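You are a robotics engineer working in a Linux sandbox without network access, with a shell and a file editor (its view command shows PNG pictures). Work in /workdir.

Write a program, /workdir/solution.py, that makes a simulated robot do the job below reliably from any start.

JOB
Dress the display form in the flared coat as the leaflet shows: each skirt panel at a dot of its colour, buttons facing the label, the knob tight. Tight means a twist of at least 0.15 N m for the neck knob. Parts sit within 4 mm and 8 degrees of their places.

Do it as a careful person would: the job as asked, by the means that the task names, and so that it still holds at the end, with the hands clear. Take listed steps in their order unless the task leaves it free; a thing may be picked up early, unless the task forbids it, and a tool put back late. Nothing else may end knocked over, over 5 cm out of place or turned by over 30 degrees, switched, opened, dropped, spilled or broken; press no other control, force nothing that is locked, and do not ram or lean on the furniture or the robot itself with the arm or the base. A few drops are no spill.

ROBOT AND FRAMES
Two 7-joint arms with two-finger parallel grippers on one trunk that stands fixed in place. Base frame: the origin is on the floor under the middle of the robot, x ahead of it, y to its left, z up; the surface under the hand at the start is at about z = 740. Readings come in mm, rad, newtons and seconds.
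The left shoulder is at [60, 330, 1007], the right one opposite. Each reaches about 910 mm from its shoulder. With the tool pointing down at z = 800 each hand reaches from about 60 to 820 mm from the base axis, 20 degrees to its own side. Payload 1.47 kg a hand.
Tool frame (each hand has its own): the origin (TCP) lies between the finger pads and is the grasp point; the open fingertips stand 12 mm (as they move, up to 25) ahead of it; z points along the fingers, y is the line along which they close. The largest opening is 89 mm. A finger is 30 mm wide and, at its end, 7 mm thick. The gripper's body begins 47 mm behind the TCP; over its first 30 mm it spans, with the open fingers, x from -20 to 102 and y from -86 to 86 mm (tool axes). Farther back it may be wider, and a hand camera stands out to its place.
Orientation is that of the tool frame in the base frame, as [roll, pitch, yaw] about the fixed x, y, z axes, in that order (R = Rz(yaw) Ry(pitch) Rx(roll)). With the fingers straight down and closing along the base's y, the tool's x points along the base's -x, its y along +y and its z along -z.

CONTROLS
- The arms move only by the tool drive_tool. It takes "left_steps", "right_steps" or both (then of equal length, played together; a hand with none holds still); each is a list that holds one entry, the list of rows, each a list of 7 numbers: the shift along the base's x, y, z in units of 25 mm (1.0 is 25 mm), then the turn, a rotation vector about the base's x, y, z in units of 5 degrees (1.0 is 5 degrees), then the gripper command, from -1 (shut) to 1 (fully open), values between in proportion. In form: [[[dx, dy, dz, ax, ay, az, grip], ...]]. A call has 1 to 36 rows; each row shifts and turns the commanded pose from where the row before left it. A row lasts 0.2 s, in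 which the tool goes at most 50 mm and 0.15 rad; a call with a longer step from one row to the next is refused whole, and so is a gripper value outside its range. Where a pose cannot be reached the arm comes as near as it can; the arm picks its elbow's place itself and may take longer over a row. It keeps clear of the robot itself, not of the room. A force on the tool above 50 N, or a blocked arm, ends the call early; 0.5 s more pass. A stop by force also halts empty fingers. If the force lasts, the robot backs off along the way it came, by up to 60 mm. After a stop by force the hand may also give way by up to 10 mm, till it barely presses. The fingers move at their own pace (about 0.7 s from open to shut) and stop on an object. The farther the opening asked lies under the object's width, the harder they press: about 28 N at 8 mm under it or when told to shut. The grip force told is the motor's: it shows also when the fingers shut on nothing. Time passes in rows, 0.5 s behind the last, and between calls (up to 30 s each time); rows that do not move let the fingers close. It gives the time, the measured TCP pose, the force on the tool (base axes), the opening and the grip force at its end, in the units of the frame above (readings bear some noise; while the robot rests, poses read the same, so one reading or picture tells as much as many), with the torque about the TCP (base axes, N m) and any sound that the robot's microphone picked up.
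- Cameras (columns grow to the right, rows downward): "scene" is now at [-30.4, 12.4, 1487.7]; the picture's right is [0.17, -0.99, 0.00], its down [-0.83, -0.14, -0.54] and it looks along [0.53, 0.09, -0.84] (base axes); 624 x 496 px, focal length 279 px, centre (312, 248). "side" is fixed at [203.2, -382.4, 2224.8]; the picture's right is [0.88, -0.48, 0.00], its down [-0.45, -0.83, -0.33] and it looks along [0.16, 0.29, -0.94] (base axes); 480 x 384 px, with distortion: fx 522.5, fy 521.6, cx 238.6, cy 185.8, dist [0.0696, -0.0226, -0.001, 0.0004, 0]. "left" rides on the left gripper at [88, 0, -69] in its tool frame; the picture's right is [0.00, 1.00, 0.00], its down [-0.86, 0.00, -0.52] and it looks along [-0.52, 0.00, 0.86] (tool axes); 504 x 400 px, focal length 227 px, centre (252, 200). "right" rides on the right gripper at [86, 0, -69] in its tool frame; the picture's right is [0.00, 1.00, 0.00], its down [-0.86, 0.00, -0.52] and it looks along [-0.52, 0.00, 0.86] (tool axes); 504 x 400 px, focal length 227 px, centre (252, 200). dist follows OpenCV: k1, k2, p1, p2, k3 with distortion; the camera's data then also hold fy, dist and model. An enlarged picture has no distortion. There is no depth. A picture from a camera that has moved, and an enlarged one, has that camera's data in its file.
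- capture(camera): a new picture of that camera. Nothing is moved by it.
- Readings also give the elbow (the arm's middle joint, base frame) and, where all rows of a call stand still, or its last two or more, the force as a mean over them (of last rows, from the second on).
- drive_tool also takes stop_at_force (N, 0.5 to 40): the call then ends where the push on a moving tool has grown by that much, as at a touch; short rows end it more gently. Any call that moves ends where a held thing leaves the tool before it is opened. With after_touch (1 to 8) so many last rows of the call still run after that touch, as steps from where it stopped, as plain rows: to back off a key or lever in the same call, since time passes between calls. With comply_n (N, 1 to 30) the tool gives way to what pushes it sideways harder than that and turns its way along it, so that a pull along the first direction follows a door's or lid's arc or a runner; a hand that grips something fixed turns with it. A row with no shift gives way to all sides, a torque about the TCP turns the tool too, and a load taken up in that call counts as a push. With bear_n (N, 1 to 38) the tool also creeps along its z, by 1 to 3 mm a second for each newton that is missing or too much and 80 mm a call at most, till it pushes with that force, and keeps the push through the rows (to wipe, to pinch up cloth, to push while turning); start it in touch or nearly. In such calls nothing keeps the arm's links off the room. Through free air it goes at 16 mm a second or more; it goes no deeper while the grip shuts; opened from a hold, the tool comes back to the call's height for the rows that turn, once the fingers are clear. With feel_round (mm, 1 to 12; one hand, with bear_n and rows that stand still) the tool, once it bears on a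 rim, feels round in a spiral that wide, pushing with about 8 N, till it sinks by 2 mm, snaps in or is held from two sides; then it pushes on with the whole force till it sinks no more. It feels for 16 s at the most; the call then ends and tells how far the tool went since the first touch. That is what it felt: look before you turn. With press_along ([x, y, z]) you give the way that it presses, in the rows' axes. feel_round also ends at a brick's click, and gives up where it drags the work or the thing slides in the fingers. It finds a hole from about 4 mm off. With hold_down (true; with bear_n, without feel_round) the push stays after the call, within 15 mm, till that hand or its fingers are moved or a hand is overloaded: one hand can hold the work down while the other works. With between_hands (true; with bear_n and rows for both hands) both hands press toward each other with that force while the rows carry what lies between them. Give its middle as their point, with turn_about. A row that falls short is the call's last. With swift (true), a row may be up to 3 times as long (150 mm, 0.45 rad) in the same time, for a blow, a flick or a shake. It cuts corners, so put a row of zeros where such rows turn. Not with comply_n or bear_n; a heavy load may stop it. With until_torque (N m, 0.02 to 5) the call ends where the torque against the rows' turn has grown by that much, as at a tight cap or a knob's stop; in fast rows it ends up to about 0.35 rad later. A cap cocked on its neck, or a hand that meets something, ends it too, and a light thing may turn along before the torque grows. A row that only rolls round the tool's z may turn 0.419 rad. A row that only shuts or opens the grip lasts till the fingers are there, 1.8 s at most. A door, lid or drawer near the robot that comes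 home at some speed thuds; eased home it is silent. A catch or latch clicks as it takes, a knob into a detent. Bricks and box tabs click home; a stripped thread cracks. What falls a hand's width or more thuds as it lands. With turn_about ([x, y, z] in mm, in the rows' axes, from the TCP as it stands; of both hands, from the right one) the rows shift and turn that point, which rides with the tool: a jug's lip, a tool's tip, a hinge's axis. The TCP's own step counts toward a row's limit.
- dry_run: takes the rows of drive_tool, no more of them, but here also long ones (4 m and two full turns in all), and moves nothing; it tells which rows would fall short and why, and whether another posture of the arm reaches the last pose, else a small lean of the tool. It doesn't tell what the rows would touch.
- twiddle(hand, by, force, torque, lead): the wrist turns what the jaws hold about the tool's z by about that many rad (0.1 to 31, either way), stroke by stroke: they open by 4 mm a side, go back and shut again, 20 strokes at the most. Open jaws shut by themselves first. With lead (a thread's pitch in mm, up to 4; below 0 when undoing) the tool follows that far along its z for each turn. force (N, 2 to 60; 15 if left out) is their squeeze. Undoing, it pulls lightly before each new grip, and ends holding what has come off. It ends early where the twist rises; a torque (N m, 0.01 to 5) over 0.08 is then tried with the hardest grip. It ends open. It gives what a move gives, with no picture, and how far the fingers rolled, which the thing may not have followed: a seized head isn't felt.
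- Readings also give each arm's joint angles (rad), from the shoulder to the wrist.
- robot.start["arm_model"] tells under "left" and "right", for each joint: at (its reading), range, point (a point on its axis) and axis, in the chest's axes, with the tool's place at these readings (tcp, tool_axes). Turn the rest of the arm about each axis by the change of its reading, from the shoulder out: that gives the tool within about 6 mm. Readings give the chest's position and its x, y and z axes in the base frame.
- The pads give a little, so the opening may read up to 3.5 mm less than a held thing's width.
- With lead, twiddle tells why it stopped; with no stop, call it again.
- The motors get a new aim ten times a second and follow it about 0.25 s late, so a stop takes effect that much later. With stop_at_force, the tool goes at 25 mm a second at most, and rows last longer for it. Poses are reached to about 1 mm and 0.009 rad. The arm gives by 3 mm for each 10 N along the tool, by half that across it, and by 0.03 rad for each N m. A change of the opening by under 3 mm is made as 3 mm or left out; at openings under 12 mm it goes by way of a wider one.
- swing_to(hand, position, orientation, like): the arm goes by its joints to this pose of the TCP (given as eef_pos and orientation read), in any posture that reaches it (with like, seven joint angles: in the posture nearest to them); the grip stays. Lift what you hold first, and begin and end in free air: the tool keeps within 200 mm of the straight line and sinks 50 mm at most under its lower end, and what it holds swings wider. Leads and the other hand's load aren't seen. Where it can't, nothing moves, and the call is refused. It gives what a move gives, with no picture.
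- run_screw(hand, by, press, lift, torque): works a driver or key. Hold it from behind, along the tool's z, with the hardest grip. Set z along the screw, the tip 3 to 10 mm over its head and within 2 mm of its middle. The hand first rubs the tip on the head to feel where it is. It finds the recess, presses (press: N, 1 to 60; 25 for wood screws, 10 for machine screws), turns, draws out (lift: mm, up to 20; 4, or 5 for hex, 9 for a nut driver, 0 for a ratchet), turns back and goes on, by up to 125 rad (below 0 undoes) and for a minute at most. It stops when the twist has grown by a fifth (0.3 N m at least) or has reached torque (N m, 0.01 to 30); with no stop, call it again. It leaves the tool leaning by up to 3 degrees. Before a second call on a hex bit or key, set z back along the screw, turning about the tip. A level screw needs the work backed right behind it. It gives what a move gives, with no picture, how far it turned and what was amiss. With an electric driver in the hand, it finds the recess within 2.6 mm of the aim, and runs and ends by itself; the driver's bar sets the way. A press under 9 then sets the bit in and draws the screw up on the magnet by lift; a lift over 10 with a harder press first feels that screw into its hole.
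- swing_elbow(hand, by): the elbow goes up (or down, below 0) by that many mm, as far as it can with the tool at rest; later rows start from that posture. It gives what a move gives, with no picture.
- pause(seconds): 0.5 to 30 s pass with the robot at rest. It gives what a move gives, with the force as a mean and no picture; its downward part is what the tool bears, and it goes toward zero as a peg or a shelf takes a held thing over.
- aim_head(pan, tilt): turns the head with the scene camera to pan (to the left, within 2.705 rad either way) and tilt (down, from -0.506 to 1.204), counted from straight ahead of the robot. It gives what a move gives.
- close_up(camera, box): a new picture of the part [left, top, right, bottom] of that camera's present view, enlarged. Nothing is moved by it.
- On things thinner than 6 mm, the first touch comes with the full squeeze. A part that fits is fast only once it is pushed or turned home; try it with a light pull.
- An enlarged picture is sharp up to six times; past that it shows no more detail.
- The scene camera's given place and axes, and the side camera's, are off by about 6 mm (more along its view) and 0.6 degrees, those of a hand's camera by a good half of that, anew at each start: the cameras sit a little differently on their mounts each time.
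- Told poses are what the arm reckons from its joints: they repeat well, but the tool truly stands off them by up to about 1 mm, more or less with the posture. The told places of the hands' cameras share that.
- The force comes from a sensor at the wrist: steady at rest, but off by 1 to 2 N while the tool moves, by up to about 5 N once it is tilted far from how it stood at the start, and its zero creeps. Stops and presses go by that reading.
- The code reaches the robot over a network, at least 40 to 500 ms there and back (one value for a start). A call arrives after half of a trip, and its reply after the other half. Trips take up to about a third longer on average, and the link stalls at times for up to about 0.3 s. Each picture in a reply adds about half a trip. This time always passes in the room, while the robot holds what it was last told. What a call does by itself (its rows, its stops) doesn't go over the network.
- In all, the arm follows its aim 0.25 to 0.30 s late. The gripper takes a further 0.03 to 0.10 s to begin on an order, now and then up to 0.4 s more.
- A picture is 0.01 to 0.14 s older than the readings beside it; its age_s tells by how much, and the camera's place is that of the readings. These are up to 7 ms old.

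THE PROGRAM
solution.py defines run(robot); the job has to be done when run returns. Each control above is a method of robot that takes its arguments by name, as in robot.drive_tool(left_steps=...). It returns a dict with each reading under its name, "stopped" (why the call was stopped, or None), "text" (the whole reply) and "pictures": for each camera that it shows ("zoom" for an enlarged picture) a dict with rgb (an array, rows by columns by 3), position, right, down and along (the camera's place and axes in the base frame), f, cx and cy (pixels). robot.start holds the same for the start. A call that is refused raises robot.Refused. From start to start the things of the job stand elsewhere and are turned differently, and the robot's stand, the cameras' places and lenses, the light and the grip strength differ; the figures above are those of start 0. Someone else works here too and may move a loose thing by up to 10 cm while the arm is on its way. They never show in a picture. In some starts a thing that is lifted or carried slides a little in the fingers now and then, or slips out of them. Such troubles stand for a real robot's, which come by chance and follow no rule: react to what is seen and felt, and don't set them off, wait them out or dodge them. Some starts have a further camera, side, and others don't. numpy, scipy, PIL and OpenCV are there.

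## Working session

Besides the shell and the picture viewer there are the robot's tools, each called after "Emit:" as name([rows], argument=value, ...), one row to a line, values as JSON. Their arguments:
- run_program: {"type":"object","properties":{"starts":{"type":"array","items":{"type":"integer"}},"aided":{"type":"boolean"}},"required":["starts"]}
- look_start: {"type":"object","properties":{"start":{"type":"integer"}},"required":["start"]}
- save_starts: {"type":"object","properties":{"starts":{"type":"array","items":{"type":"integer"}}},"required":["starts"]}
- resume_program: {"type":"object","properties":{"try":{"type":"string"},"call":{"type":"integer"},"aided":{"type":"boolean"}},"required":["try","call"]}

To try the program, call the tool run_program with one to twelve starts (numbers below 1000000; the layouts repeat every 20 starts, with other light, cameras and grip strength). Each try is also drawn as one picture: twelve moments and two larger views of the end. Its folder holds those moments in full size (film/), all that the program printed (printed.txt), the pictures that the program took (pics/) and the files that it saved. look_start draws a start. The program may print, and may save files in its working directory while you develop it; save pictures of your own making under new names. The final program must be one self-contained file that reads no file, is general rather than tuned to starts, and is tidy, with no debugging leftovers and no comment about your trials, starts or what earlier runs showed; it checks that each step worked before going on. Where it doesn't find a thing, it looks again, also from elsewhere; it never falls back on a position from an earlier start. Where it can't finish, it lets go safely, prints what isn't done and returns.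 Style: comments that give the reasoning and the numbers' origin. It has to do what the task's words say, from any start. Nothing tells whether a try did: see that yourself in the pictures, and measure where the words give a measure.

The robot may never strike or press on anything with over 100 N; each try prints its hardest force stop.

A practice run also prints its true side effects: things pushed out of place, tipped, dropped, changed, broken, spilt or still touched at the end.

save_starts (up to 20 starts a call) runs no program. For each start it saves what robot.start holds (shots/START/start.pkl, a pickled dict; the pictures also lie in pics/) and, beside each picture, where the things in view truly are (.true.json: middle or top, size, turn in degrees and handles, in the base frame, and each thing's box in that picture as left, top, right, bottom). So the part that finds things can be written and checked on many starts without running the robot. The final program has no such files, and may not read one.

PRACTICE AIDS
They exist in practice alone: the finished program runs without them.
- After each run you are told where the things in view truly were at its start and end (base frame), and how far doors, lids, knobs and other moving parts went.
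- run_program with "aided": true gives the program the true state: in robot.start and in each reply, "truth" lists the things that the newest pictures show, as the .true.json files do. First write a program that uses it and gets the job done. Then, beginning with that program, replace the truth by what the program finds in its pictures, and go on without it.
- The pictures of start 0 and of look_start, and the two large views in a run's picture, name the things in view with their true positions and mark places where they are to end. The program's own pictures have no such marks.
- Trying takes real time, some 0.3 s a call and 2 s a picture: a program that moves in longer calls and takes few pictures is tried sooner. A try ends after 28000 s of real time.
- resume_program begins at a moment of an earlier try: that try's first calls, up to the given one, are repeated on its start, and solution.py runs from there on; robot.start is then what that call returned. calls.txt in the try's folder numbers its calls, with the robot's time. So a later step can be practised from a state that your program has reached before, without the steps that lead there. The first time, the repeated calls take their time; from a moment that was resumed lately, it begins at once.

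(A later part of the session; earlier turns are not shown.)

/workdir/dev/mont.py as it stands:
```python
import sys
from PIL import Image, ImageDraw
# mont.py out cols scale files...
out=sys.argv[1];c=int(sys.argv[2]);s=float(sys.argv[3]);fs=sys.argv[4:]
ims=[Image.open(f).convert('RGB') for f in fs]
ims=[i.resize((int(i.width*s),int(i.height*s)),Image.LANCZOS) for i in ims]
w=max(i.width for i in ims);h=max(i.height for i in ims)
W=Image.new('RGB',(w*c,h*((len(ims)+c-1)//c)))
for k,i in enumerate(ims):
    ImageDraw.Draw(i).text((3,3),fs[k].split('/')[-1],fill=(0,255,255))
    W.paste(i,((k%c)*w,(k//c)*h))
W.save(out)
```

Emit:
run_program(starts=[0,2,5,10,11,16], aided=true)

```text
start 0: the program ran to its end; ended at 546 s after 291 calls; force stops 0; side effects: none; picture: runs/035_start0/film.png
truly, at the start (base frame, mm): skirt panel middle [358.0, 323.0, 755.0], turned 180.0 degrees; skirt panel middle [424.0, 323.0, 755.0], turned 180.0 degrees; skirt panel middle [490.0, 323.0, 755.0], turned 180.0 degrees; skirt panel middle [556.0, 323.0, 755.0], turned 180.0 degrees; skirt panel middle [622.0, 323.0, 755.0], turned 180.0 degrees; skirt panel middle [358.0, -103.0, 755.0], turned 0.0 degrees; skirt panel middle [424.0, -103.0, 755.0], turned 0.0 degrees; skirt panel middle [490.0, -103.0, 755.0], turned 0.0 degrees; skirt panel middle [556.0, -103.0, 755.0], turned 0.0 degrees; skirt panel middle [622.0, -103.0, 755.0], turned 0.0 degrees; coat sleeve middle [570.0, 507.0, 816.0], turned 90.0 degrees; coat sleeve middle [570.0, 443.0, 816.0], turned -90.0 degrees; waist belt middle [320.0, -313.0, 754.0], turned -35.0 degrees; coat bodice middle [337.0, 472.0, 799.0], turned 92.0 degrees; stand collar middle [644.0, -308.0, 755.0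], turned -28.0 degrees; neck disc middle [530.0, -305.0, 753.0], turned -5.0 degrees
truly, at the end (base frame, mm): skirt panel middle [344.0, 38.0, 760.0], turned -66.0 degrees; skirt panel middle [424.0, 323.0, 755.0], turned 180.0 degrees; skirt panel middle [490.0, 323.0, 755.0], turned 180.0 degrees; skirt panel middle [556.0, 323.0, 755.0], turned 180.0 degrees; skirt panel middle [580.0, -246.0, 755.0], turned -90.0 degrees; skirt panel middle [358.0, -103.0, 755.0], turned 0.0 degrees; skirt panel middle [424.0, -103.0, 755.0], turned 0.0 degrees; skirt panel middle [490.0, -103.0, 755.0], turned 0.0 degrees; skirt panel middle [556.0, -103.0, 755.0], turned 0.0 degrees; skirt panel middle [622.0, -103.0, 755.0], turned 0.0 degrees; coat sleeve middle [570.0, 506.0, 816.0], turned 90.0 degrees; coat sleeve middle [570.0, 443.0, 816.0], turned -90.0 degrees; waist belt middle [320.0, -313.0, 754.0], turned -35.0 degrees; coat bodice middle [337.0, 472.0, 799.0], turned 92.0 degrees; stand collar middle [644.0, -308.0, 755.0], turned -28.0 degrees; neck disc middle [530.0, -305.0, 753.0], turned -5.0 degrees
[66 154s] ASTRAY red panel [365.  11. 830.] left
[84 193s] ASTRAY red panel [345.  38. 757.] None
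[111 240s] ASTRAY red panel [ 570. -213.  832.] left
[140 286s] ASTRAY red panel [ 418. -301.  845.] right
[162 322s] ASTRAY red panel [ 433. -227.  848.] right
[194 385s] ASTRAY red panel [ 441. -246.  810.] None
[225 438s] ASTRAY red panel [ 482. -250.  833.] right
[248 474s] ASTRAY red panel [ 559. -305.  846.] right
[276 525s] SET ASIDE red panel
[276 525s] ASTRAY red panel [ 580. -246.  760.] None
Trying: all recovered red panel

start 2: the program ran to its end; ended at 583 s after 295 calls; force stops 0; side effects: none; picture: runs/035_start2/film.png
truly, at the start (base frame, mm): skirt panel middle [408.0, 323.0, 755.0], turned 180.0 degrees; skirt panel middle [474.0, 323.0, 755.0], turned 180.0 degrees; skirt panel middle [540.0, 323.0, 755.0], turned 180.0 degrees; skirt panel middle [606.0, 323.0, 755.0], turned 180.0 degrees; skirt panel middle [672.0, 323.0, 755.0], turned 180.0 degrees; skirt panel middle [408.0, -103.0, 755.0], turned 0.0 degrees; skirt panel middle [474.0, -103.0, 755.0], turned 0.0 degrees; skirt panel middle [540.0, -103.0, 755.0], turned 0.0 degrees; skirt panel middle [606.0, -103.0, 755.0], turned 0.0 degrees; skirt panel middle [672.0, -103.0, 755.0], turned 0.0 degrees; coat sleeve middle [620.0, 507.0, 816.0], turned 90.0 degrees; coat sleeve middle [620.0, 443.0, 816.0], turned -90.0 degrees; waist belt middle [582.0, -321.0, 755.0], turned 51.0 degrees; coat bodice middle [500.0, 464.0, 799.0], turned -34.0 degrees; stand collar middle [352.0, -191.0, 752.0], turned 8.0 degrees; neck disc middle [366.0, -259.0, 753.0], turned -15.0 degrees
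truly, at the end (base frame, mm): skirt panel middle [408.0, 323.0, 755.0], turned 180.0 degrees; skirt panel middle [474.0, 323.0, 755.0], turned 180.0 degrees; skirt panel middle [540.0, 323.0, 755.0], turned 180.0 degrees; skirt panel middle [606.0, 323.0, 755.0], turned 180.0 degrees; skirt panel middle [672.0, 323.0, 755.0], turned 180.0 degrees; skirt panel middle [408.0, -103.0, 755.0], turned 0.0 degrees; skirt panel middle [474.0, -103.0, 755.0], turned 0.0 degrees; skirt panel middle [457.0, 21.0, 762.0], turned 87.0 degrees; skirt panel middle [695.0, -192.0, 760.0], turned 87.0 degrees; skirt panel middle [672.0, -103.0, 755.0], turned 0.0 degrees; coat sleeve middle [620.0, 506.0, 816.0], turned 90.0 degrees; coat sleeve middle [620.0, 443.0, 816.0], turned -90.0 degrees; waist belt middle [582.0, -321.0, 755.0], turned 51.0 degrees; coat bodice middle [500.0, 464.0, 799.0], turned -34.0 degrees; stand collar middle [352.0, -191.0, 752.0], turned 8.0 degrees; neck disc middle [366.0, -259.0, 753.0], turned -15.0 degrees
[51 114s] ASTRAY cream panel [ 571. -158.  853.] right
[81 171s] ASTRAY cream panel [ 468. -246.  811.] None
[107 217s] ASTRAY cream panel [ 470. -260.  843.] right
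[134 262s] ASTRAY cream panel [ 613. -247.  842.] right
[161 301s] ASTRAY cream panel [ 444. -214.  834.] right
[185 338s] ASTRAY cream panel [ 587. -245.  840.] right
[214 447s] ASTRAY cream panel [ 695. -192.  762.] None
[237 484s] ASTRAY cream panel [437. -20. 838.] left
[273 556s] SET ASIDE cream panel
[273 556s] ASTRAY cream panel [458.  20. 782.] None
Trying: all recovered cream panel

start 5: the program ran to its end; ended at 1910 s after 790 calls; force stops 0; side effects: none; picture: runs/035_start5/film.png
truly, at the start (base frame, mm): skirt panel middle [358.0, 273.0, 755.0], turned 180.0 degrees; skirt panel middle [424.0, 273.0, 755.0], turned 180.0 degrees; skirt panel middle [490.0, 273.0, 755.0], turned 180.0 degrees; skirt panel middle [556.0, 273.0, 755.0], turned 180.0 degrees; skirt panel middle [622.0, 273.0, 755.0], turned 180.0 degrees; skirt panel middle [358.0, -153.0, 755.0], turned 0.0 degrees; skirt panel middle [424.0, -153.0, 755.0], turned 0.0 degrees; skirt panel middle [490.0, -153.0, 755.0], turned 0.0 degrees; skirt panel middle [556.0, -153.0, 755.0], turned 0.0 degrees; skirt panel middle [622.0, -153.0, 755.0], turned 0.0 degrees; coat sleeve middle [570.0, 457.0, 816.0], turned 90.0 degrees; coat sleeve middle [570.0, 393.0, 816.0], turned -90.0 degrees; waist belt middle [320.0, -16.0, 755.0], turned 135.0 degrees; coat bodice middle [415.0, 542.0, 790.0], turned 107.0 degrees; stand collar middle [507.0, -297.0, 755.0], turned -64.0 degrees; neck disc middle [487.0, -385.0, 751.0], turned -158.0 degrees
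truly, at the end (base frame, mm): skirt panel middle [358.0, 273.0, 755.0], turned 180.0 degrees; skirt panel middle [424.0, 273.0, 755.0], turned 180.0 degrees; skirt panel middle [490.0, 273.0, 755.0], turned 180.0 degrees; skirt panel middle [556.0, 273.0, 755.0], turned 180.0 degrees; skirt panel middle [622.0, 273.0, 755.0], turned 180.0 degrees; skirt panel middle [358.0, -153.0, 755.0], turned 0.0 degrees; skirt panel middle [424.0, -152.0, 755.0], turned 0.0 degrees; skirt panel middle [490.0, -153.0, 755.0], turned 0.0 degrees; skirt panel middle [556.0, -153.0, 755.0], turned 0.0 degrees; skirt panel middle [622.0, -153.0, 755.0], turned 0.0 degrees; coat sleeve middle [378.0, 138.0, 768.0], turned 138.0 degrees; coat sleeve middle [434.0, -299.0, 768.0], turned 39.0 degrees; waist belt middle [320.0, -16.0, 755.0], turned 135.0 degrees; coat bodice middle [415.0, 542.0, 790.0], turned 107.0 degrees; stand collar middle [507.0, -297.0, 755.0], turned -64.0 degrees; neck disc middle [487.0, -385.0, 751.0], turned -158.0 degrees
[60 143s] ASTRAY sleeve [446. 162. 894.] left
[191 553s] ASTRAY sleeve [ 378. -313.  803.] None
[214 594s] ASTRAY sleeve [ 445. -275.  882.] right
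[237 635s] ASTRAY sleeve [455. -71. 886.] right
Trying again: the sleeve is not to be made out in the hand.
Trying again: the sleeve is not to be made out in the hand.
[273 713s] SET ASIDE sleeve
[273 713s] ASTRAY sleeve [381. 153. 777.] None
[307 784s] ASTRAY sleeve [ 470. -331.  852.] right
[324 820s] ASTRAY sleeve [ 438. -299.  751.] None
[348 875s] ASTRAY sleeve [386. 197. 825.] left
Trying again: the sleeve is not to be made out in the hand.
Trying again: the sleeve is not to be made out in the hand.
[398 1020s] SET ASIDE sleeve
[398 1020s] ASTRAY sleeve [416. -44. 796.] None
Trying again: the sleeve is not to be made out in the hand.
Trying again: the sleeve is not to be made out in the hand.
[438 1117s] SET ASIDE sleeve
[438 1117s] ASTRAY sleeve [385. 141. 775.] None
[445 1129s] ASTRAY sleeve [378. 138. 768.] None
[450 1142s] ASTRAY sleeve [ 438. -299.  752.] None
[462 1166s] ASTRAY sleeve [378. 138. 768.] None
[473 1194s] ASTRAY sleeve [ 438. -299.  751.] None
[485 1216s] ASTRAY sleeve [378. 138. 768.] None
[496 1244s] ASTRAY sleeve [ 438. -299.  751.] None
[508 1269s] ASTRAY sleeve [378. 138. 768.] None
[519 1296s] ASTRAY sleeve [ 438. -299.  752.] None
[531 1321s] ASTRAY sleeve [378. 138. 768.] None
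[542 1348s] ASTRAY sleeve [ 438. -299.  751.] None
[554 1373s] ASTRAY sleeve [378. 138. 768.] None
[565 1399s] ASTRAY sleeve [ 438. -300.  752.] None
[577 1425s] ASTRAY sleeve [378. 138. 767.] None
[588 1452s] ASTRAY sleeve [ 440. -299.  752.] None
[600 1477s] ASTRAY sleeve [378. 138. 768.] None
[611 1505s] ASTRAY sleeve [ 439. -300.  753.] None
[623 1532s] ASTRAY sleeve [377. 138. 768.] None
[634 1561s] ASTRAY sleeve [ 437. -299.  751.] None
[646 1584s] ASTRAY sleeve [378. 139. 767.] None
[657 1612s] ASTRAY sleeve [ 440. -299.  753.] None
[669 1638s] ASTRAY sleeve [378. 138. 768.] None
[680 1664s] ASTRAY sleeve [ 437. -299.  751.] None
[692 1689s] ASTRAY sleeve [378. 138. 768.] None
[703 1714s] ASTRAY sleeve [ 439. -299.  752.] None
[715 1740s] ASTRAY sleeve [378. 138. 768.] None
[726 1768s] ASTRAY sleeve [ 438. -300.  751.] None
[738 1793s] ASTRAY sleeve [378. 138. 768.] None
[749 1820s] ASTRAY sleeve [ 438. -300.  751.] None
[761 1844s] ASTRAY sleeve [378. 138. 768.] None
[772 1871s] ASTRAY sleeve [ 440. -299.  752.] None
Given up sleeve [1] it does not come right

start 10: the program ran to its end; ended at 501 s after 271 calls; force stops 0; side effects: none; picture: runs/035_start10/film.png
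truly, at the start (base frame, mm): skirt panel middle [408.0, 373.0, 755.0], turned 180.0 degrees; skirt panel middle [474.0, 373.0, 755.0], turned 180.0 degrees; skirt panel middle [540.0, 373.0, 755.0], turned 180.0 degrees; skirt panel middle [606.0, 373.0, 755.0], turned 180.0 degrees; skirt panel middle [672.0, 373.0, 755.0], turned 180.0 degrees; skirt panel middle [408.0, -53.0, 755.0], turned 0.0 degrees; skirt panel middle [474.0, -53.0, 755.0], turned 0.0 degrees; skirt panel middle [540.0, -53.0, 755.0], turned 0.0 degrees; skirt panel middle [606.0, -53.0, 755.0], turned 0.0 degrees; skirt panel middle [672.0, -53.0, 755.0], turned 0.0 degrees; coat sleeve middle [620.0, 557.0, 816.0], turned 90.0 degrees; coat sleeve middle [620.0, 493.0, 816.0], turned -90.0 degrees; waist belt middle [564.0, -286.0, 754.0], turned 52.0 degrees; coat bodice middle [454.0, 582.0, 799.0], turned -168.0 degrees; stand collar middle [401.0, -219.0, 755.0], turned -61.0 degrees; neck disc middle [565.0, -196.0, 753.0], turned -105.0 degrees
truly, at the end (base frame, mm): skirt panel middle [408.0, 373.0, 755.0], turned 180.0 degrees; skirt panel middle [474.0, 373.0, 755.0], turned 180.0 degrees; skirt panel middle [540.0, 373.0, 755.0], turned 180.0 degrees; skirt panel middle [606.0, 373.0, 755.0], turned 180.0 degrees; skirt panel middle [672.0, 373.0, 755.0], turned 180.0 degrees; skirt panel middle [408.0, -53.0, 755.0], turned 0.0 degrees; skirt panel middle [474.0, -53.0, 755.0], turned 0.0 degrees; skirt panel middle [540.0, -53.0, 755.0], turned 0.0 degrees; skirt panel middle [606.0, -53.0, 755.0], turned 0.0 degrees; skirt panel middle [672.0, -53.0, 755.0], turned 0.0 degrees; coat sleeve middle [620.0, 557.0, 816.0], turned 90.0 degrees; coat sleeve middle [620.0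, 493.0, 816.0], turned -90.0 degrees; waist belt middle [564.0, -286.0, 754.0], turned 52.0 degrees; coat bodice middle [454.0, 582.0, 799.0], turned -168.0 degrees; stand collar middle [426.0, 503.0, 755.0], turned 87.0 degrees; neck disc middle [425.0, -184.0, 753.0], turned 101.0 degrees
[53 115s] ASTRAY collar [390. 136. 872.] left
[86 167s] ASTRAY collar [ 426. -131.  864.] left
[115 236s] ASTRAY collar [480. 483. 895.] left
[145 289s] SET ASIDE collar
[145 289s] ASTRAY collar [425. 503. 756.] None
Trying: all recovered collar
[167 333s] ASTRAY neck disc [ 512. -212.  839.] right
[193 372s] ASTRAY neck disc [ 466. -153.  887.] left
[223 422s] ASTRAY neck disc [ 463. -146.  868.] left
[255 473s] SET ASIDE neck disc
[255 473s] ASTRAY neck disc [ 425. -184.  754.] None
Trying: all recovered neck disc

start 11: the program ran to its end; ended at 732 s after 417 calls; force stops 0; side effects: none; picture: runs/035_start11/film.png
truly, at the start (base frame, mm): skirt panel middle [358.0, 373.0, 755.0], turned 180.0 degrees; skirt panel middle [424.0, 373.0, 755.0], turned 180.0 degrees; skirt panel middle [490.0, 373.0, 755.0], turned 180.0 degrees; skirt panel middle [556.0, 373.0, 755.0], turned 180.0 degrees; skirt panel middle [622.0, 373.0, 755.0], turned 180.0 degrees; skirt panel middle [358.0, -53.0, 755.0], turned 0.0 degrees; skirt panel middle [424.0, -53.0, 755.0], turned 0.0 degrees; skirt panel middle [490.0, -53.0, 755.0], turned 0.0 degrees; skirt panel middle [556.0, -53.0, 755.0], turned 0.0 degrees; skirt panel middle [622.0, -53.0, 755.0], turned 0.0 degrees; coat sleeve middle [570.0, 557.0, 816.0], turned 90.0 degrees; coat sleeve middle [570.0, 493.0, 816.0], turned -90.0 degrees; waist belt middle [567.0, -272.0, 755.0], turned -162.0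 degrees; coat bodice middle [418.0, 592.0, 799.0], turned -42.0 degrees; stand collar middle [416.0, -252.0, 755.0], turned 48.0 degrees; neck disc middle [326.0, -219.0, 753.0], turned 22.0 degrees
truly, at the end (base frame, mm): skirt panel middle [358.0, 373.0, 755.0], turned 180.0 degrees; skirt panel middle [424.0, 373.0, 755.0], turned 180.0 degrees; skirt panel middle [490.0, 373.0, 755.0], turned 180.0 degrees; skirt panel middle [556.0, 373.0, 755.0], turned 180.0 degrees; skirt panel middle [622.0, 373.0, 755.0], turned 180.0 degrees; skirt panel middle [355.0, -63.0, 755.0], turned 1.0 degrees; skirt panel middle [424.0, -53.0, 755.0], turned 0.0 degrees; skirt panel middle [490.0, -53.0, 755.0], turned 0.0 degrees; skirt panel middle [556.0, -53.0, 755.0], turned 0.0 degrees; skirt panel middle [622.0, -53.0, 755.0], turned 0.0 degrees; coat sleeve middle [371.0, 115.0, 763.0], turned -124.0 degrees; coat sleeve middle [570.0, 494.0, 815.0], turned -90.0 degrees; waist belt middle [567.0, -272.0, 755.0], turned -162.0 degrees; coat bodice middle [377.0, -181.0, 799.0], turned 90.0 degrees; stand collar middle [416.0, -252.0, 755.0], turned 48.0 degrees; neck disc middle [326.0, -219.0, 753.0], turned 22.0 degrees
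[54 117s] ASTRAY bodice [458. 559. 859.] left
[94 189s] ASTRAY bodice [358.  86. 854.] left
[148 290s] ASTRAY bodice [435. 521. 843.] left
[181 349s] ASTRAY bodice [381. 107. 874.] left
Trying again: the left arm's swing ended early: stopped (left hand): the held thing left the tool; the command
[204 391s] ASTRAY bodice [ 490. -213.  844.] left
[235 442s] SET ASIDE bodice
[235 442s] ASTRAY bodice [ 378. -181.  798.] None
Trying: all recovered bodice
[265 493s] ASTRAY sleeve [449. 511. 852.] left
[294 533s] ASTRAY sleeve [485. 483. 852.] left
[347 621s] ASTRAY sleeve [ 503. -159.  876.] right
[374 658s] ASTRAY sleeve [ 517. -241.  752.] None
[399 706s] SET ASIDE sleeve
[399 706s] ASTRAY sleeve [372. 115. 762.] None
Trying: all recovered sleeve

start 16: the program ran to its end; ended at 1244 s after 524 calls; force stops 0; side effects: none; picture: runs/035_start16/film.png
truly, at the start (base frame, mm): skirt panel middle [458.0, 323.0, 755.0], turned 180.0 degrees; skirt panel middle [524.0, 323.0, 755.0], turned 180.0 degrees; skirt panel middle [590.0, 323.0, 755.0], turned 180.0 degrees; skirt panel middle [656.0, 323.0, 755.0], turned 180.0 degrees; skirt panel middle [722.0, 323.0, 755.0], turned 180.0 degrees; skirt panel middle [458.0, -103.0, 755.0], turned 0.0 degrees; skirt panel middle [524.0, -103.0, 755.0], turned 0.0 degrees; skirt panel middle [590.0, -103.0, 755.0], turned 0.0 degrees; skirt panel middle [656.0, -103.0, 755.0], turned 0.0 degrees; skirt panel middle [722.0, -103.0, 755.0], turned 0.0 degrees; coat sleeve middle [670.0, 507.0, 816.0], turned 90.0 degrees; coat sleeve middle [670.0, 443.0, 816.0], turned -90.0 degrees; waist belt middle [463.0, -283.0, 755.0], turned 51.0 degrees; coat bodice middle [600.0, 474.0, 799.0], turned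 -61.0 degrees; stand collar middle [544.0, -278.0, 755.0], turned -167.0 degrees; neck disc middle [703.0, -318.0, 753.0], turned -34.0 degrees
truly, at the end (base frame, mm): skirt panel middle [458.0, 323.0, 755.0], turned 180.0 degrees; skirt panel middle [524.0, 323.0, 755.0], turned 180.0 degrees; skirt panel middle [590.0, 323.0, 755.0], turned 180.0 degrees; skirt panel middle [656.0, 323.0, 755.0], turned 180.0 degrees; skirt panel middle [722.0, 323.0, 755.0], turned 180.0 degrees; skirt panel middle [458.0, -103.0, 755.0], turned 0.0 degrees; skirt panel middle [524.0, -103.0, 755.0], turned 0.0 degrees; skirt panel middle [590.0, -103.0, 755.0], turned 0.0 degrees; skirt panel middle [656.0, -103.0, 755.0], turned 0.0 degrees; skirt panel middle [722.0, -103.0, 755.0], turned 0.0 degrees; coat sleeve middle [670.0, 507.0, 816.0], turned 90.0 degrees; coat sleeve middle [670.0, 443.0, 816.0], turned -90.0 degrees; waist belt middle [471.0, -283.0, 755.0], turned 8.0 degrees; coat bodice middle [600.0, 474.0, 799.0], turned -61.0 degrees; stand collar middle [544.0, -278.0, 755.0], turned -167.0 degrees; neck disc middle [703.0, -318.0, 753.0], turned -34.0 degrees
[76 182s] ASTRAY knob [478. 438. 877.] left
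[90 212s] ASTRAY knob [475. 455. 767.] None
[108 252s] ASTRAY knob [477. 451. 765.] None
[132 315s] ASTRAY knob [476. 450. 763.] None
[152 368s] ASTRAY knob [475. 449. 767.] None
[161 387s] ASTRAY knob [477. 452. 760.] None
[181 441s] ASTRAY knob [455. 379. 740.] None
[190 463s] ASTRAY knob [533. 378. 746.] None
[204 499s] ASTRAY knob [475. 453. 765.] None
[216 526s] ASTRAY knob [580. 377. 746.] None
[237 581s] ASTRAY knob [477. 453. 762.] None
[247 602s] ASTRAY knob [477. 451. 760.] None
[254 617s] ASTRAY knob [477. 452. 760.] None
[259 629s] ASTRAY knob [477. 452. 761.] None
[266 646s] ASTRAY knob [477. 452. 761.] None
[279 681s] ASTRAY knob [477. 452. 761.] None
[288 704s] ASTRAY knob [477. 451. 760.] None
[293 713s] ASTRAY knob [477. 452. 761.] None
[300 729s] ASTRAY knob [478. 452. 759.] None
[307 745s] ASTRAY knob [477. 454. 762.] None
[316 768s] ASTRAY knob [477. 451. 760.] None
[323 784s] ASTRAY knob [477. 452. 760.] None
[332 806s] ASTRAY knob [477. 452. 761.] None
[349 857s] ASTRAY knob [476. 450. 764.] None
[362 886s] ASTRAY knob [515. 376. 748.] None
[392 963s] ASTRAY knob [716. 378. 747.] None
[400 980s] ASTRAY knob [711. 379. 744.] None
Given up knob [2] it does not come right
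[429 1054s] ASTRAY belt [429. 140. 840.] right
[458 1116s] ASTRAY belt [489.  54. 900.] right
[488 1170s] ASTRAY belt [ 432. -249.  881.] left
[512 1222s] SET ASIDE belt
[512 1222s] ASTRAY belt [ 457. -267.  778.] None
Trying: all recovered belt
```

```bash
cd /workdir; for r in runs/035*; do echo == $r; grep -E "CHAOS|FOUND|LAID|take|READY|Given|Trying|SET" $r/trace.txt | cut -c1-130 | sed 's/ cost.*grip/ grip/; s/ F \[.*//' | head -60; done
```

```text
== runs/035_start0
[55 122s] take red panel left True grip [0] w 10.1
READY red panel
CHAOS toss red panel [414.  -1. 835.] [-0.31 -0.84  0.44]
[78 179s] FOUND red panel [343.  38. 760.] up [-0.91 -0.01 -0.41]
[84 193s] take red panel left False grip [17] w 44.1
[89 204s] FOUND red panel [344.  38. 760.] up [-0.92  0.   -0.39]
[102 221s] take red panel left True grip [0] w 10.1
READY red panel
CHAOS toss red panel [ 594. -255.  822.] [-0.03  0.75  0.66]
[124 262s] FOUND red panel [ 617. -252.  767.] up [ 0.77 -0.    0.64]
[132 272s] take red panel right True grip [0] w 10.1
READY red panel
CHAOS toss red panel [ 447. -263.  851.] [-0.48 -0.44  0.76]
[148 296s] FOUND red panel [ 469. -183.  757.] up [ 0.86 -0.    0.51]
[155 306s] take red panel right True grip [0] w 10.1
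READY red panel
CHAOS toss red panel [ 481. -240.  856.] [-0.2   0.98  0.08]
[172 342s] FOUND red panel [ 564. -258.  760.] up [-0.92  0.01 -0.39]
[182 363s] take red panel right True grip [14] w 25.6
[200 392s] FOUND red panel [ 415. -273.  754.] up [0.88 0.01 0.47]
[213 416s] take red panel right True grip [0] w 10.1
READY red panel
CHAOS toss red panel [ 443. -221.  835.] [-0.02  1.   -0.04]
[233 452s] FOUND red panel [ 435. -220.  759.] up [0.85 0.37 0.38]
[240 461s] take red panel right True grip [0] w 10.4
READY red panel
CHAOS toss red panel [ 597. -274.  855.] [-0.29 -0.95  0.14]
[258 490s] FOUND red panel [ 625. -271.  749.] up [ 0.91 -0.01  0.41]
[268 505s] take red panel right True grip [7] w 10.1
READY red panel
[276 525s] SET ASIDE red panel
[282 534s] FOUND red panel [ 580. -246.  755.] up [ 0.88 -0.    0.48]
Trying: all recovered red panel
== runs/035_start10
[47 106s] take collar left True grip [0] w 31.6
READY collar
CHAOS toss collar [401. 148. 825.] [0.23 0.2  0.95]
[71 143s] FOUND collar [404. 150. 755.] up [-0.01 -0.01  1.  ]
[79 156s] take collar left True grip [0] w 31.6
READY collar
CHAOS toss collar [ 445. -173.  845.] [0.85 0.36 0.38]
[98 188s] FOUND collar [ 454. -148.  755.] up [-0.01  0.    1.  ]
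[109 214s] take collar left True grip [0] w 32.0
READY collar
CHAOS toss collar [468. 482. 847.] [0.22 0.08 0.97]
[130 262s] FOUND collar [467. 480. 755.] up [-0.01 -0.    1.  ]
[138 278s] take collar left True grip [0] w 31.6
READY collar
[145 289s] SET ASIDE collar
[150 297s] FOUND collar [426. 503. 756.] up [0.   0.01 1.  ]
Trying: all recovered collar
[161 322s] take neck disc right True grip [2] w 29.6
READY neck disc
CHAOS toss neck disc [ 473. -189.  817.] [ 0.19 -0.89  0.4 ]
[174 341s] FOUND neck disc [ 462. -192.  754.] up [0.01 0.   1.  ]
[187 363s] take neck disc left True grip [0] w 30.0
READY neck disc
CHAOS toss neck disc [ 459. -193.  857.] [-0.13  0.78  0.61]
[205 393s] FOUND neck disc [ 460. -203.  754.] up [ 0.01 -0.    1.  ]
[218 416s] take neck disc left True grip [0] w 30.0
READY neck disc
CHAOS toss neck disc [ 443. -158.  823.] [-0.4   0.22  0.89]
[237 444s] FOUND neck disc [ 439. -159.  754.] up [-0.    0.01  1.  ]
[249 463s] take neck disc left True grip [0] w 29.6
READY neck disc
[255 473s] SET ASIDE neck disc
[266 494s] FOUND neck disc [ 425. -184.  754.] up [ 0.   -0.01  1.  ]
Trying: all recovered neck disc
== runs/035_start11
[45 102s] take bodice left True grip [0] w 22.0
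READY bodice
CHAOS toss bodice [495. 531. 843.] [-0.38  0.86  0.33]
[61 126s] FOUND bodice [445. 497. 776.] up [-0.94  0.33  0.05]
[68 139s] take bodice left True grip [4] w 22.0
[79 167s] LAID bodice [ 490. -212.  798.] None
[87 179s] take bodice left True grip [0] w 22.0
READY bodice
CHAOS toss bodice [380. 118. 822.] [-0.65 -0.43  0.63]
[109 217s] FOUND bodice [346.  96. 776.] up [-0.99 -0.15  0.04]
[117 229s] take bodice left True grip [3] w 22.0
[127 246s] LAID bodice [ 490. -212.  799.] None
[134 254s] take bodice left True grip [0] w 22.0
READY bodice
CHAOS toss bodice [484. 519. 836.] [ 0.92 -0.37  0.13]
[161 316s] FOUND bodice [462. 499. 776.] up [0.91 0.41 0.04]
[173 335s] take bodice left True grip [33] w 22.0
READY bodice
CHAOS toss bodice [414. 116. 838.] [-0.26  0.33  0.91]
[188 361s] FOUND bodice [350.  75. 776.] up [-0.94  0.34  0.04]
[199 381s] take bodice left True grip [3] w 22.0
Trying again: the left arm's swing ended early: stopped (left hand): the held thing left the tool; the commanded pose is now the m
[218 413s] FOUND bodice [ 490. -212.  798.] up [-0.  0.  1.]
[228 429s] take bodice left True grip [0] w 22.0
READY bodice
[235 442s] SET ASIDE bodice
[244 458s] FOUND bodice [ 377. -181.  799.] up [ 0. -0.  1.]
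Trying: all recovered bodice
[257 481s] take sleeve left True grip [2] w 20.9
READY sleeve
CHAOS toss sleeve [465. 509. 804.] [ 0.85 -0.1   0.52]
[272 500s] FOUND sleeve [457. 570. 758.] up [0.1  0.99 0.05]
[284 517s] take sleeve left True grip [56] w 19.3
READY sleeve
CHAOS toss sleeve [509. 524. 836.] [ 0.71  0.59 -0.39]
[302 544s] FOUND sleeve [533. 563. 757.] up [0.1  0.99 0.05]
[313 564s] take sleeve left True grip [55] w 18.7
[328 590s] LAID sleeve [ 491. -212.  758.] None
[339 609s] take sleeve right True grip [13] w 19.6
READY sleeve
CHAOS toss sleeve [ 535. -188.  853.] [ 0.13  0.47 -0.87]
[355 633s] FOUND sleeve [ 516. -241.  750.] up [0.79 0.6  0.15]
[368 653s] take sleeve left False grip [48] w 27.5
[384 675s] FOUND sleeve [ 497. -271.  762.] up [-0.45  0.89 -0.04]
[391 685s] take sleeve right True grip [59] w 19.6
READY sleeve
[399 706s] SET ASIDE sleeve
[408 722s] FOUND sleeve [371. 115. 763.] up [-0.46  0.89 -0.04]
Trying: all recovered sleeve
== runs/035_start16
[45 123s] take knob right True grip [0] w 25.6
[57 143s] LAID knob [435. 117. 762.] None
[70 170s] take knob left True grip [0] w 26.0
READY knob
CHAOS toss knob [453. 446. 833.] [-0.48  0.24  0.85]
[83 196s] FOUND knob [475. 455. 767.] up [-0.41 -0.41  0.81]
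[102 240s] FOUND knob [477. 451. 765.] up [-0.76  0.29  0.57]
[124 294s] FOUND knob [476. 450. 763.] up [0.2  0.87 0.46]
[146 353s] FOUND knob [475. 449. 767.] up [-0.37  0.65  0.66]
[160 387s] FOUND knob [477. 452. 760.] up [-0.04  0.65 -0.76]
[180 441s] FOUND knob [455. 379. 740.] up [ 0.54 -0.82  0.19]
[189 463s] FOUND knob [533. 378. 746.] up [-0.85 -0.53  0.09]
[196 481s] FOUND knob [475. 453. 765.] up [ 0.18 -0.55  0.82]
[215 526s] FOUND knob [580. 377. 746.] up [-0.92  0.39  0.11]
[231 568s] FOUND knob [477. 453. 762.] up [0.16 0.32 0.94]
[246 602s] FOUND knob [477. 451. 760.] up [-0.62  0.18 -0.76]
[253 617s] FOUND knob [477. 452. 760.] up [-0.58  0.29 -0.76]
[258 629s] FOUND knob [477. 452. 761.] up [-0.11 -0.62 -0.77]
[265 646s] FOUND knob [477. 452. 761.] up [ 0.35  0.54 -0.76]
[278 681s] FOUND knob [477. 452. 761.] up [ 0.65 -0.   -0.76]
[287 704s] FOUND knob [477. 451. 760.] up [-0.11  0.63 -0.77]
[292 713s] FOUND knob [477. 452. 761.] up [-0.16  0.62 -0.77]
[299 729s] FOUND knob [478. 452. 759.] up [-0.65  0.08 -0.76]
[306 745s] FOUND knob [477. 454. 762.] up [-0.99  0.04  0.13]
[315 768s] FOUND knob [477. 451. 760.] up [-0.52 -0.38 -0.76]
[322 784s] FOUND knob [477. 452. 760.] up [-0.08  0.64 -0.76]
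[331 806s] FOUND knob [477. 452. 761.] up [-0.64 -0.03 -0.77]
[344 843s] FOUND knob [476. 450. 764.] up [-0.86  0.2   0.47]
[361 886s] FOUND knob [515. 376. 748.] up [-0.86  0.36  0.36]
[391 963s] FOUND knob [716. 378. 747.] up [-0.72 -0.16  0.67]
[399 980s] FOUND knob [711. 379. 744.] up [ 0.42 -0.91  0.04]
[412 1009s] FOUND knob [712. 377. 747.] up [-0.95  0.32  0.08]
Given up knob [2] it does not come right
[422 1033s] take belt right True grip [0] w 57.6
READY belt
CHAOS toss belt [454. 180. 823.] [-0.27  0.93  0.26]
[441 1077s] FOUND belt [423. 202. 755.] up [ 0.   -0.01  1.  ]
[452 1103s] take belt right True grip [0] w 58.0
READY belt
CHAOS toss belt [471.  67. 854.] [-0.71  0.43  0.56]
[472 1140s] FOUND belt [457.  43. 755.] up [0.01 0.   1.  ]
[482 1159s] take belt left True grip [0] w 58.0
READY belt
CHAOS toss belt [ 463. -239.  843.] [-0.36  0.09  0.93]
[497 1188s] FOUND belt [ 456. -239.  755.] up [0.   0.01 1.  ]
[505 1207s] take belt right True grip [0] w 57.6
READY belt
[512 1222s] SET ASIDE belt
[519 1234s] FOUND belt [ 471. -284.  756.] up [-0.    0.01  1.  ]
Trying: all recovered belt
== runs/035_start2
[44 104s] take cream panel right True grip [0] w 10.1
READY cream panel
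CHAOS toss cream panel [ 599. -198.  844.] [ 0.36  0.86 -0.36]
[60 126s] FOUND cream panel [ 608. -237.  762.] up [-0.88  0.29 -0.37]
[70 147s] take cream panel right True grip [35] w 25.9
[87 178s] FOUND cream panel [ 425. -240.  751.] up [ 0.91 -0.01  0.41]
[98 200s] take cream panel right True grip [0] w 10.1
READY cream panel
CHAOS toss cream panel [ 516. -240.  839.] [-0.31 -0.21  0.93]
[114 228s] FOUND cream panel [ 574. -207.  755.] up [ 0.88 -0.01  0.47]
[123 246s] take cream panel right True grip [0] w 10.1
READY cream panel
CHAOS toss cream panel [ 613. -199.  851.] [-0.54  0.03  0.84]
[144 276s] FOUND cream panel [ 612. -119.  756.] up [0.88 0.01 0.47]
[152 287s] take cream panel right True grip [0] w 10.1
READY cream panel
CHAOS toss cream panel [ 479. -249.  834.] [-0.31 -0.54  0.78]
[170 312s] FOUND cream panel [ 547. -284.  761.] up [ 0.84 -0.01  0.55]
[178 326s] take cream panel right True grip [0] w 10.1
READY cream panel
CHAOS toss cream panel [ 636. -231.  838.] [-0.34  0.21  0.92]
[213 447s] FOUND cream panel [ 695. -192.  762.] up [-0.92  0.06 -0.4 ]
[218 454s] FOUND cream panel [ 695. -192.  761.] up [-0.92  0.08 -0.39]
[230 474s] take cream panel left True grip [0] w 10.1
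READY cream panel
CHAOS toss cream panel [466.  21. 828.] [-0.21 -0.07  0.97]
[253 514s] FOUND cream panel [480.  51. 799.] up [ 0.31 -0.    0.95]
[263 531s] take cream panel right True grip [0] w 10.1
READY cream panel
[273 556s] SET ASIDE cream panel
[284 577s] FOUND cream panel [458.  21. 762.] up [0.78 0.55 0.31]
Trying: all recovered cream panel
== runs/035_start5
[53 130s] take sleeve left True grip [2] w 20.8
READY sleeve
CHAOS toss sleeve [426. 139. 854.] [0.72 0.53 0.45]
[162 471s] FOUND sleeve [445. 147. 767.] up [ 0.54 -0.73  0.41]
[178 514s] take sleeve right True grip [68] w 18.9
[197 561s] FOUND sleeve [ 364. -354.  759.] up [0.1  0.99 0.05]
[206 578s] take sleeve right True grip [51] w 19.2
READY sleeve
CHAOS toss sleeve [ 428. -299.  842.] [0.64 0.75 0.15]
[221 604s] FOUND sleeve [ 426. -314.  760.] up [0.1  0.99 0.05]
[229 621s] take sleeve right True grip [54] w 19.6
READY sleeve
CHAOS toss sleeve [433. -39. 855.] [-0.16  0.62 -0.77]
[254 672s] FOUND sleeve [419.  -8. 767.] up [ 0.91 -0.38  0.18]
[261 686s] take sleeve left True grip [2] w 20.8
Trying again: the sleeve is not to be made out in the hand.
Trying again: the sleeve is not to be made out in the hand.
[273 713s] SET ASIDE sleeve
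[284 735s] FOUND sleeve [383. 150. 759.] up [0.09 0.99 0.05]
[299 765s] take sleeve right True grip [13] w 19.6
READY sleeve
CHAOS toss sleeve [ 424. -320.  834.] [-0.89  0.38 -0.25]
[323 820s] FOUND sleeve [ 438. -299.  751.] up [ 0.91 -0.38  0.19]
[329 832s] FOUND sleeve [ 438. -299.  752.] up [ 0.92 -0.33  0.2 ]
[340 858s] take sleeve left True grip [2] w 20.8
READY sleeve
CHAOS toss sleeve [396. 172. 783.] [ 0.69 -0.49  0.52]
[357 893s] FOUND sleeve [387. 114. 759.] up [-0.04 -1.    0.03]
[367 923s] take sleeve left True grip [31] w 19.6
[377 954s] LAID sleeve [462. 420. 758.] None
[386 983s] take sleeve left True grip [73] w 18.9
Trying again: the sleeve is not to be made out in the hand.
Trying again: the sleeve is not to be made out in the hand.
[398 1020s] SET ASIDE sleeve
[416 1067s] FOUND sleeve [403. -30. 752.] up [ 0.76 -0.63  0.16]
[428 1090s] take sleeve left True grip [23] w 20.8
Trying again: the sleeve is not to be made out in the hand.
Trying again: the sleeve is not to be made out in the hand.
[438 1117s] SET ASIDE sleeve
[444 1129s] FOUND sleeve [378. 138. 768.] up [-0.98 -0.16 -0.13]
[449 1142s] FOUND sleeve [378. 138. 768.] up [-0.98 -0.16 -0.14]
[461 1166s] FOUND sleeve [ 438. -299.  751.] up [ 0.92 -0.34  0.19]
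[472 1194s] FOUND sleeve [378. 138. 768.] up [-0.98 -0.16 -0.13]
[484 1216s] FOUND sleeve [ 438. -299.  751.] up [ 0.92 -0.33  0.19]
[495 1244s] FOUND sleeve [378. 138. 768.] up [-0.98 -0.16 -0.13]
[507 1269s] FOUND sleeve [ 438. -299.  752.] up [ 0.92 -0.33  0.19]
[518 1296s] FOUND sleeve [378. 138. 768.] up [-0.98 -0.16 -0.14]
[530 1321s] FOUND sleeve [ 438. -299.  751.] up [ 0.9  -0.38  0.19]
[541 1348s] FOUND sleeve [378. 138. 768.] up [-0.98 -0.16 -0.14]
[553 1373s] FOUND sleeve [ 438. -300.  752.] up [ 0.92 -0.34  0.2 ]
[564 1399s] FOUND sleeve [378. 138. 767.] up [-0.98 -0.16 -0.14]
[576 1425s] FOUND sleeve [ 440. -299.  752.] up [ 0.84 -0.52  0.18]
[587 1452s] FOUND sleeve [378. 138. 768.] up [-0.98 -0.16 -0.14]
[599 1477s] FOUND sleeve [ 439. -300.  753.] up [ 0.83 -0.53  0.18]
[610 1505s] FOUND sleeve [377. 138. 768.] up [-0.98 -0.16 -0.13]
[622 1532s] FOUND sleeve [ 437. -299.  751.] up [ 0.93 -0.3   0.2 ]
[633 1561s] FOUND sleeve [378. 139. 767.] up [-0.98 -0.16 -0.14]
[645 1584s] FOUND sleeve [ 440. -299.  753.] up [ 0.83 -0.52  0.18]
[656 1612s] FOUND sleeve [378. 138. 768.] up [-0.98 -0.16 -0.13]
[668 1638s] FOUND sleeve [ 437. -299.  751.] up [ 0.93 -0.31  0.19]
```

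```bash
cd /workdir; ls runs/035_start16/o0{083,102,160,253}* runs/035_start0/o008* runs/035_start5/o0{323,329,444}* runs/035_start5/o038*; grep -n -A8 "^\[78 " runs/035_start0/trace.txt | cut -c1-160; python3 dev/mont.py /tmp/m.png 2 0.78 runs/035_start16/o0083_second.jpg runs/035_start16/o0253_second.jpg runs/035_start0/o0084*refit.jpg runs/035_start5/o0329_second.jpg runs/035_start5/o0444_second.jpg runs/035_start5/o0383_refit.jpg
```

```text
runs/035_start0/o0084_refit.jpg
runs/035_start0/o0089_second.jpg
runs/035_start16/o0083_second.jpg
runs/035_start16/o0102_second.jpg
runs/035_start16/o0160_second.jpg
runs/035_start16/o0253_second.jpg
runs/035_start5/o0323_second.jpg
runs/035_start5/o0329_second.jpg
runs/035_start5/o0383_refit.jpg
runs/035_start5/o0444_second.jpg
14:[78 179s] FOUND red panel [343.  38. 760.] up [-0.91 -0.01 -0.41]
15:[78 179s] checkpoint  244
16-   truth [('panel', [344.0, 38.0, 760.0], 113), ('panel', [424.0, 323.0, 755.0], 62), ('panel', [490.0, 323.0, 755.0], 62), ('panel', [556.0, 323.0, 755.0], 
17-[84 193s] refit red panel 0.91 1 moved [ 4.8  0.1  0.7 -0.1  1.5  0.6]
18-[84 193s] take red panel left False cost 2.6 grip [17] w 44.1 F [ 0.2  0.2 -0.1]
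19-Looking again: the red panel has gone astray.
20-[84 193s] ASTRAY red panel [345.  38. 757.] None
21-[84 193s] checkpoint  265
22-[89] second look red panel 0.93 [344.  38. 758.] [-0.9  -0.   -0.43] -> (array([344.,  38., 760.]), array([-0.92,  0.  , -0.39])) [np.float64(0.93)] 6
23-[89 204s] FOUND red panel [344.  38. 760.] up [-0.92  0.   -0.39]
```

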